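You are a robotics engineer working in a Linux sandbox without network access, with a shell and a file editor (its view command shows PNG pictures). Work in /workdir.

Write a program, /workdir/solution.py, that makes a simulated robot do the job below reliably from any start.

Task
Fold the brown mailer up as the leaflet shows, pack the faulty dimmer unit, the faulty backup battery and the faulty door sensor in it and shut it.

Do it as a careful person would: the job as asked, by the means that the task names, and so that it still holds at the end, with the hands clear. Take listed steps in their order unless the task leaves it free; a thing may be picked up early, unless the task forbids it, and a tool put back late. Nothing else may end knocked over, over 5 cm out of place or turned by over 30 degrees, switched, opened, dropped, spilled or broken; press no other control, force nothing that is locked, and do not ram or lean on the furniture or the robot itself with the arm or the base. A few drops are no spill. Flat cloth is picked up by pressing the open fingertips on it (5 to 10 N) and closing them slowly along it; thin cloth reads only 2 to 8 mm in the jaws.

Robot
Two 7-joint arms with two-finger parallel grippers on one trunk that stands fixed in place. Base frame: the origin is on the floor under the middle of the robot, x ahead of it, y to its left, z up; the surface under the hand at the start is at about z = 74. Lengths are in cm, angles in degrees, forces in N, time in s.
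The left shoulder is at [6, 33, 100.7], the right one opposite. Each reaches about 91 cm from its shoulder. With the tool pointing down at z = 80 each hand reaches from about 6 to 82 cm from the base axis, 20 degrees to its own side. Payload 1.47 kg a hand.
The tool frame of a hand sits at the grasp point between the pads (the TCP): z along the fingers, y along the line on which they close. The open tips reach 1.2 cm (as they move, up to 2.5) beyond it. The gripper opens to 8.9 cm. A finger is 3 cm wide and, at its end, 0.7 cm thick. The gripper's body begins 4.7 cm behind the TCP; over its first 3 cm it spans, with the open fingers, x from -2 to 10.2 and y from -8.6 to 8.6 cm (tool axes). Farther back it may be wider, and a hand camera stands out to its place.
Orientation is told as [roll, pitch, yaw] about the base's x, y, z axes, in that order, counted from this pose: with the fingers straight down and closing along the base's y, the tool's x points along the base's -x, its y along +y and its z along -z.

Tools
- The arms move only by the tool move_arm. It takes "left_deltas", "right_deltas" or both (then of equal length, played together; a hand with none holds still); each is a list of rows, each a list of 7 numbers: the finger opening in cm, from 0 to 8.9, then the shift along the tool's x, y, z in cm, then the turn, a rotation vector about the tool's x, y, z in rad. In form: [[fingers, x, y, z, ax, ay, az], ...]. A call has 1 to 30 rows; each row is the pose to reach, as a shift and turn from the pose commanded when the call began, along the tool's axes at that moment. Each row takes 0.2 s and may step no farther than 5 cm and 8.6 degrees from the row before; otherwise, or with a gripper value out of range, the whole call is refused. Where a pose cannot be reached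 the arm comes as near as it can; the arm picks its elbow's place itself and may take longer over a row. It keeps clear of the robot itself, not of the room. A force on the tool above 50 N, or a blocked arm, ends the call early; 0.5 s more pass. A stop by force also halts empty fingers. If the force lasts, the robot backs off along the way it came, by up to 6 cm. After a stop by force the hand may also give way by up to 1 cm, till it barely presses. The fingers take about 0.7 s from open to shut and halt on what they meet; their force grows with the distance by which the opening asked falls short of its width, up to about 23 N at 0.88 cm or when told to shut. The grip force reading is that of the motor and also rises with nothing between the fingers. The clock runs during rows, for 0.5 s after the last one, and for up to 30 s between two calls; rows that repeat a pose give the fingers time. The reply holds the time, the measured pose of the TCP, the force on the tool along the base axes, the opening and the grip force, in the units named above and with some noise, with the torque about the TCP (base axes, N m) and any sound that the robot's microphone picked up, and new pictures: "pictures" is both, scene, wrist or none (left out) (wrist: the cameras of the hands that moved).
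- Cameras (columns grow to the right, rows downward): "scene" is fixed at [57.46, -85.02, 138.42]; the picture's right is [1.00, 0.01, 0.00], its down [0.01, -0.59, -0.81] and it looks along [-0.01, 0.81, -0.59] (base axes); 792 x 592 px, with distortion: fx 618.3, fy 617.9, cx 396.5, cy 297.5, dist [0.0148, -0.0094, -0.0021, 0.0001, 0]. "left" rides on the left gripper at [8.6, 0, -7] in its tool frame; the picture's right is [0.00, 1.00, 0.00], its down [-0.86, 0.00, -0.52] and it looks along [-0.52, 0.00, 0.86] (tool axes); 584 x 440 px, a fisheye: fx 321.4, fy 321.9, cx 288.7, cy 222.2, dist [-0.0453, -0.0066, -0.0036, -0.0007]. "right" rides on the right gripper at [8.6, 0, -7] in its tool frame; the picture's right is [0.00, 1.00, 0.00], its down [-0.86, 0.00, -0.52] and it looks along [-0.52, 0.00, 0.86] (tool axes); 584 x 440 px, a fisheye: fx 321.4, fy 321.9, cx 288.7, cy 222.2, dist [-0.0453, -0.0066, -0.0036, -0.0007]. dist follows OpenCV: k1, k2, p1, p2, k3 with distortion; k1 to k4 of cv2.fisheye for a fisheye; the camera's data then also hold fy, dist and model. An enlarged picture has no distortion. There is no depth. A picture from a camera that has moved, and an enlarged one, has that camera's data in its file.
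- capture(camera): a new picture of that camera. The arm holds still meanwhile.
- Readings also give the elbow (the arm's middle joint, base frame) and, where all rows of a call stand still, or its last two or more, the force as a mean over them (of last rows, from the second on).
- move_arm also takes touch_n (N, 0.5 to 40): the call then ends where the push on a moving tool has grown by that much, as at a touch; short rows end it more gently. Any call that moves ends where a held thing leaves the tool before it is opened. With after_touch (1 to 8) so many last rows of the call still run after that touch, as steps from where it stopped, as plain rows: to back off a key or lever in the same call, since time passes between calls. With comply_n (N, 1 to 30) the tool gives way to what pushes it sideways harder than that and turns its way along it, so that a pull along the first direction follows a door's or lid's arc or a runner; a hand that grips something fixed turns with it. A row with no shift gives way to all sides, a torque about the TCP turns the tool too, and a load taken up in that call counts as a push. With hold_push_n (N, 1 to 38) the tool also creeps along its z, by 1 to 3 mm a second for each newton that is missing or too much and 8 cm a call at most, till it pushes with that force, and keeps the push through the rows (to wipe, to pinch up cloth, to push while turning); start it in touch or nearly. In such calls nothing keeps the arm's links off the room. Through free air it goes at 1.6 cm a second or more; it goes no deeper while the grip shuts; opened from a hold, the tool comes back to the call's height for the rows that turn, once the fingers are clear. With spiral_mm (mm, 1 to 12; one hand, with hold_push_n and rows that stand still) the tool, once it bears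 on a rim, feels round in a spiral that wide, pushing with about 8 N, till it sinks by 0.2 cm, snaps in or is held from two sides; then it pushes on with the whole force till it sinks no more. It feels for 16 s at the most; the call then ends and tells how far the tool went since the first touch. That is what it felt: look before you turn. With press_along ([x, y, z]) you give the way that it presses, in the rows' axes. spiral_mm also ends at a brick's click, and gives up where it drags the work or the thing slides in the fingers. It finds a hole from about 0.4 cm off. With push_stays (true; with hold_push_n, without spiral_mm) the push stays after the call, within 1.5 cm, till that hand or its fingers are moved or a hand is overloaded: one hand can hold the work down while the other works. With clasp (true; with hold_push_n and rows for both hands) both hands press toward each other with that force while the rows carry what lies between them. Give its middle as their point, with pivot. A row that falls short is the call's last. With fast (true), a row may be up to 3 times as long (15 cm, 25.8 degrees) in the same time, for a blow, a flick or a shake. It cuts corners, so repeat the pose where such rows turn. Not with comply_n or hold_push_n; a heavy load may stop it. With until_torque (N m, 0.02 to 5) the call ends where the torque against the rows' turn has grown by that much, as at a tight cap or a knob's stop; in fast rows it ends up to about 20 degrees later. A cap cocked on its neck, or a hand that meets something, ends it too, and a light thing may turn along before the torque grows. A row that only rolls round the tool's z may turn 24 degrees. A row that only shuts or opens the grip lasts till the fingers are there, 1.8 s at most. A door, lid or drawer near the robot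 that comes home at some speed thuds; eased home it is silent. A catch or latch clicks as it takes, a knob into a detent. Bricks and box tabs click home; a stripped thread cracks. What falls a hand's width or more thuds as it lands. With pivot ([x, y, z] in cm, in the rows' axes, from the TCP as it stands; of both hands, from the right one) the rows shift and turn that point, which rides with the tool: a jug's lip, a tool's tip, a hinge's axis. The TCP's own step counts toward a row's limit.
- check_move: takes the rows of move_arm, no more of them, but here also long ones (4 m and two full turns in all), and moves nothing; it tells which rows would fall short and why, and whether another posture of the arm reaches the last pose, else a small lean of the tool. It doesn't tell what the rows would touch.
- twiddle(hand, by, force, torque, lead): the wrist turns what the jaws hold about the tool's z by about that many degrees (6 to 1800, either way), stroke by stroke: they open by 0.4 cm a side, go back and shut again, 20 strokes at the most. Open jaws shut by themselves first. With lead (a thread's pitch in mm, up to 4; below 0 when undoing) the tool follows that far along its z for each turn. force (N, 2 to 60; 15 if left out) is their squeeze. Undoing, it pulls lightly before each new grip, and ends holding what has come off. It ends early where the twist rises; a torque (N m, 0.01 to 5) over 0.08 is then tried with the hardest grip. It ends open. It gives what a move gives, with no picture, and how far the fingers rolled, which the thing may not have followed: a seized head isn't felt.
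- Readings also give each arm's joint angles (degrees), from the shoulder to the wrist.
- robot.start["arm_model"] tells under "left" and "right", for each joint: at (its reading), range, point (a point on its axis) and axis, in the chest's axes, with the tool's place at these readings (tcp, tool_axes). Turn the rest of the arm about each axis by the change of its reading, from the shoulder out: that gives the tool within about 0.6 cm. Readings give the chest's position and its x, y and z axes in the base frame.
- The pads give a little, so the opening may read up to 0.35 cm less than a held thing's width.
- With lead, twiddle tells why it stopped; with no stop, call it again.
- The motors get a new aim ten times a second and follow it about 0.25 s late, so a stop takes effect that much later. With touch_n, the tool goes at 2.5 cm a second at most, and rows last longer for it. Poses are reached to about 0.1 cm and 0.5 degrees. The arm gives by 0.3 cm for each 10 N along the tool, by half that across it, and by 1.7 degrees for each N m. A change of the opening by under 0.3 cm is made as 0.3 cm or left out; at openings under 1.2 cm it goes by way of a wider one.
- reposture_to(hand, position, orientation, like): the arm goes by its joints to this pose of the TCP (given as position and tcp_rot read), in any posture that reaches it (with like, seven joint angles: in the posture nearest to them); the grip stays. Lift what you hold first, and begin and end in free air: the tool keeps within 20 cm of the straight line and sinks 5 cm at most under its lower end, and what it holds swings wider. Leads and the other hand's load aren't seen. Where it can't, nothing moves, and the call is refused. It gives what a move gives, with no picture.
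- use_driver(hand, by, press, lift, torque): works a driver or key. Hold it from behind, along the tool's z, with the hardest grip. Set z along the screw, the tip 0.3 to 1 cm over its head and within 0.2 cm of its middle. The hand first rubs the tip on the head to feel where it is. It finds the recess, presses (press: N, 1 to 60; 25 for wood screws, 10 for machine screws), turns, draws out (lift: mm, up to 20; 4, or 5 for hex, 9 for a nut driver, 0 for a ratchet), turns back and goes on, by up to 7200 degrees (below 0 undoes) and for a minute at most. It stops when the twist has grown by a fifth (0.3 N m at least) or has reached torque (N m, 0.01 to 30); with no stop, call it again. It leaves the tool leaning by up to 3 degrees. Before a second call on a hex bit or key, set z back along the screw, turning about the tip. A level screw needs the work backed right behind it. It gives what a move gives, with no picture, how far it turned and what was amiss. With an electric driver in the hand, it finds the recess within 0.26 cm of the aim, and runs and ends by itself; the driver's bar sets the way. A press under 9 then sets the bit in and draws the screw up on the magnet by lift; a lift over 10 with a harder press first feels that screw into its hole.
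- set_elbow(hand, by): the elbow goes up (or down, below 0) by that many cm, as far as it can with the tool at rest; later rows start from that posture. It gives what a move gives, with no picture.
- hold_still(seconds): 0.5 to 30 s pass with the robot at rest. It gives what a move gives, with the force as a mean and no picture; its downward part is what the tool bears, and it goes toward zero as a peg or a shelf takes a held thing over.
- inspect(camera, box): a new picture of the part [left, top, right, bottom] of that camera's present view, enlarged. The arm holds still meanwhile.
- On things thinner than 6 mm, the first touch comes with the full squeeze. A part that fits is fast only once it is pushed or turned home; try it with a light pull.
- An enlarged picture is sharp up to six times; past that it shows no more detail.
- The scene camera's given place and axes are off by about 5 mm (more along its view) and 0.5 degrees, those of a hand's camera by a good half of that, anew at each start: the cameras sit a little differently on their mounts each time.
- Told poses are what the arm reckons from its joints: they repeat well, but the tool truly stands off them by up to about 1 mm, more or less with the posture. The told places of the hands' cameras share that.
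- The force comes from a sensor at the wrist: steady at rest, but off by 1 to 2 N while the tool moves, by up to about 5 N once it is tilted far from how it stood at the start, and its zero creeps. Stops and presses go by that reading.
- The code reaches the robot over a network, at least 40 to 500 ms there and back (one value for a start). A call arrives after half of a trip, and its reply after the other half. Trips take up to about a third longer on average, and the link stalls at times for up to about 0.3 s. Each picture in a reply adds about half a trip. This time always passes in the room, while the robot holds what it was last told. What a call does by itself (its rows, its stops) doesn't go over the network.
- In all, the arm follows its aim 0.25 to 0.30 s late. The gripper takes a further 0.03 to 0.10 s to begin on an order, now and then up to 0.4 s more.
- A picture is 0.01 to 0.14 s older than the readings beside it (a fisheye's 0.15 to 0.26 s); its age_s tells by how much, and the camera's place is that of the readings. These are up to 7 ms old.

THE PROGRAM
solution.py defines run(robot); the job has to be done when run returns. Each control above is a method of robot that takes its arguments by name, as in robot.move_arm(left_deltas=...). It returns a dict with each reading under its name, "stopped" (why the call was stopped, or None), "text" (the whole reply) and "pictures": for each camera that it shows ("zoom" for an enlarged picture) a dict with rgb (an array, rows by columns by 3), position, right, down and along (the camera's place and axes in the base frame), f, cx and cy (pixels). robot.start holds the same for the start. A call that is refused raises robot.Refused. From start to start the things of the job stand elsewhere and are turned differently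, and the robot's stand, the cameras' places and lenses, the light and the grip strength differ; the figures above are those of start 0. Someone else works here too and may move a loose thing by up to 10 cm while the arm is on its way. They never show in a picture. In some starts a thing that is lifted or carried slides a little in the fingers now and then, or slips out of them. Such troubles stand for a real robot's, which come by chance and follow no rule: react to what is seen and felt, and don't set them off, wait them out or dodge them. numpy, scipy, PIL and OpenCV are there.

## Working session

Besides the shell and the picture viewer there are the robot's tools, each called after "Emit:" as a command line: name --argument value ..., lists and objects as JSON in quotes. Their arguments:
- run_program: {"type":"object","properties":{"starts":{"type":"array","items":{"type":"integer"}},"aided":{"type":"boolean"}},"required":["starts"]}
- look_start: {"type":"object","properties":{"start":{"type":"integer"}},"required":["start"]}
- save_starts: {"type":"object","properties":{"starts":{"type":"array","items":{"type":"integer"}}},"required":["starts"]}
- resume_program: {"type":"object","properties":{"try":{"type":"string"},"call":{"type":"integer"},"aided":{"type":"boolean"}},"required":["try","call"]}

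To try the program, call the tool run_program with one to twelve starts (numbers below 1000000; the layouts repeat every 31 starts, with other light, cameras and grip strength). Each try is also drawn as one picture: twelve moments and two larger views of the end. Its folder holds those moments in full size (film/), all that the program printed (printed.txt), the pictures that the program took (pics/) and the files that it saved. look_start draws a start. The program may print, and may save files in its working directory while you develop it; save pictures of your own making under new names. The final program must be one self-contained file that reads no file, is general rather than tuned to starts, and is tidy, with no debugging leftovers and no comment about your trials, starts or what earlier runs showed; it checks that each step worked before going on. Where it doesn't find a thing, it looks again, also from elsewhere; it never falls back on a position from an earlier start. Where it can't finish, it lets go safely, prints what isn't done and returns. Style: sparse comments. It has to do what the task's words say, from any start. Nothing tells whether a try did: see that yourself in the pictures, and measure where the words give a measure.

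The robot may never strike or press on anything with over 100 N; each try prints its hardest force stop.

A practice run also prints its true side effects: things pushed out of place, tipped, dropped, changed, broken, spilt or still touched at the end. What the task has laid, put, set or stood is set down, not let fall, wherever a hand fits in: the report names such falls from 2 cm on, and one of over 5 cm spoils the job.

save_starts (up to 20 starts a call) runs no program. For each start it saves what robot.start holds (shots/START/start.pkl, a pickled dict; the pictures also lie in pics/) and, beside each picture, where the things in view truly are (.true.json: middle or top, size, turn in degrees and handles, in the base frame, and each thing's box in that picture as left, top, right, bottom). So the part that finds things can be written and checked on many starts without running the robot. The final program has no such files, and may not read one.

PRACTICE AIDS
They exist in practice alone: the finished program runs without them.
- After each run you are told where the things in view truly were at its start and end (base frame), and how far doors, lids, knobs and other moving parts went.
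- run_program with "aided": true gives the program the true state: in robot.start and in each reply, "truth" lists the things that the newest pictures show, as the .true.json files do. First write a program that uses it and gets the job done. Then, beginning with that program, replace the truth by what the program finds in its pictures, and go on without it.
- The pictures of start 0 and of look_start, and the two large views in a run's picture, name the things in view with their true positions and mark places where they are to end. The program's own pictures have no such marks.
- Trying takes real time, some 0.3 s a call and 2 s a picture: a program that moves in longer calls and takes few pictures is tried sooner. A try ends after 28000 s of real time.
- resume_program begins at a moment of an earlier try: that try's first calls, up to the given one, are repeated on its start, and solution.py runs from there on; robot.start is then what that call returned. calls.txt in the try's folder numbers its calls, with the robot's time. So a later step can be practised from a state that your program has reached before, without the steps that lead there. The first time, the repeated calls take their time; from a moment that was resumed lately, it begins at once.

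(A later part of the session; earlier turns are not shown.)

View /workdir/v/m59.png

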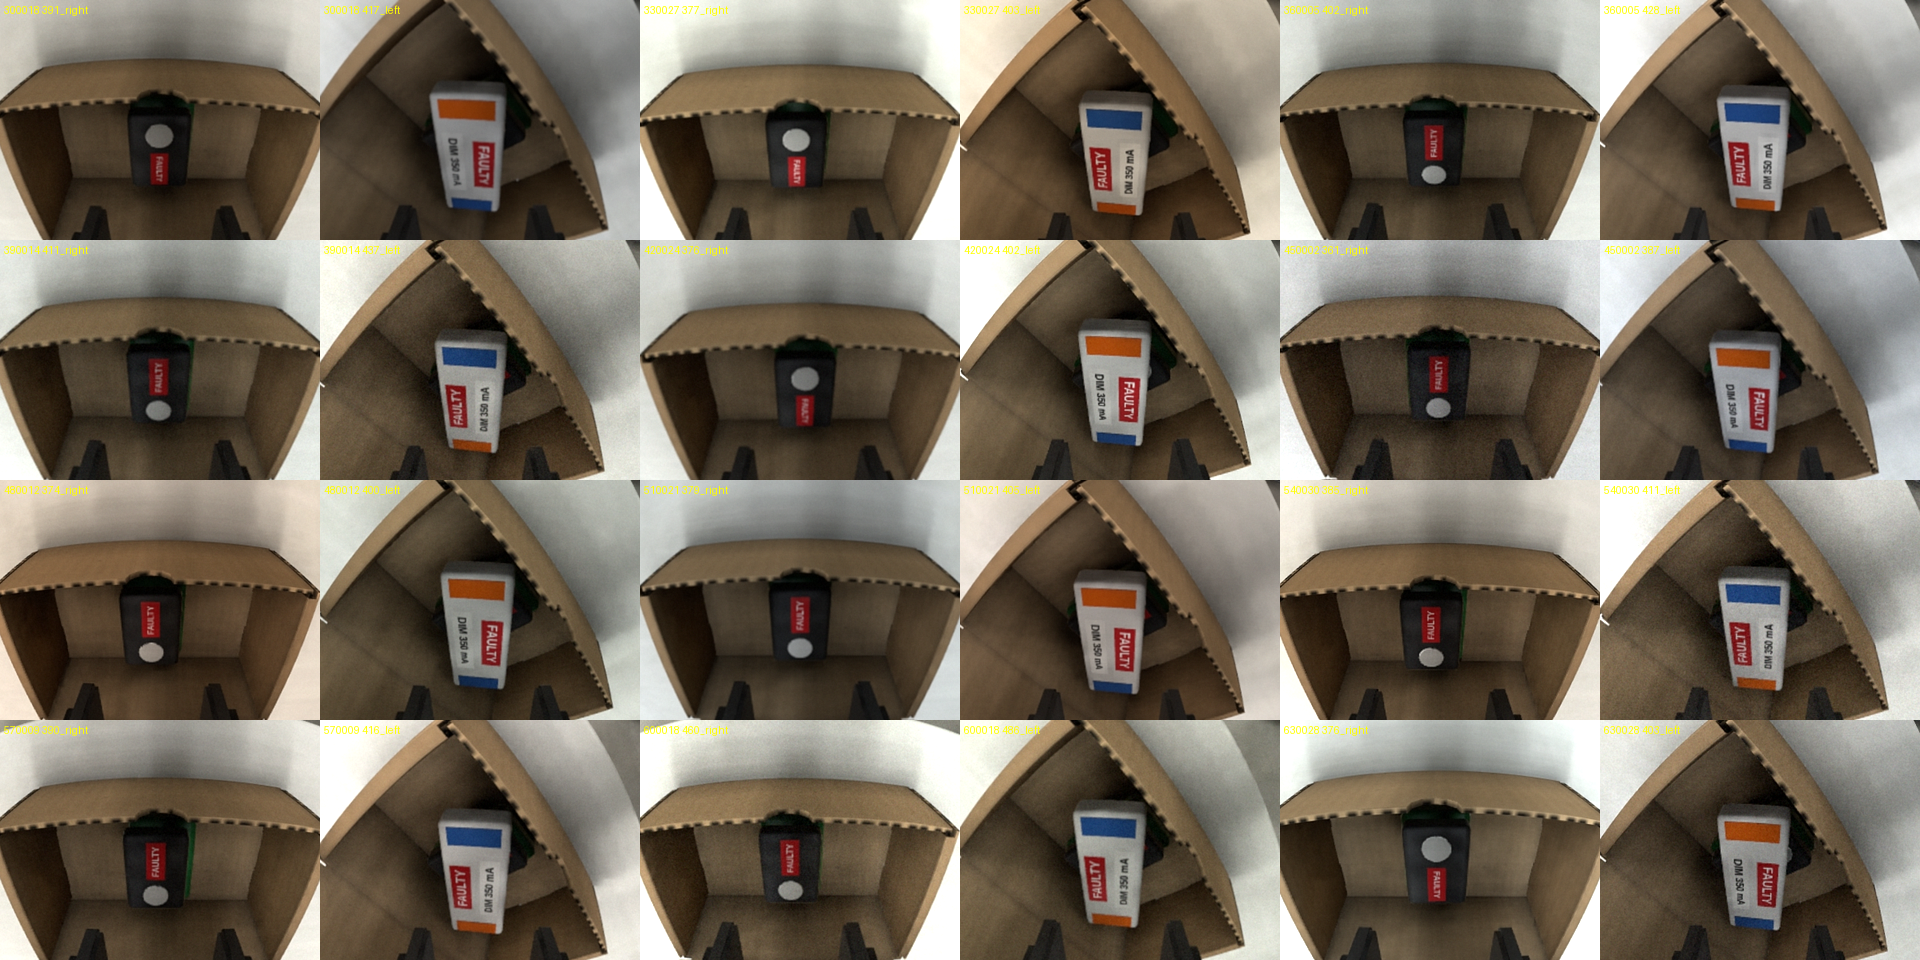

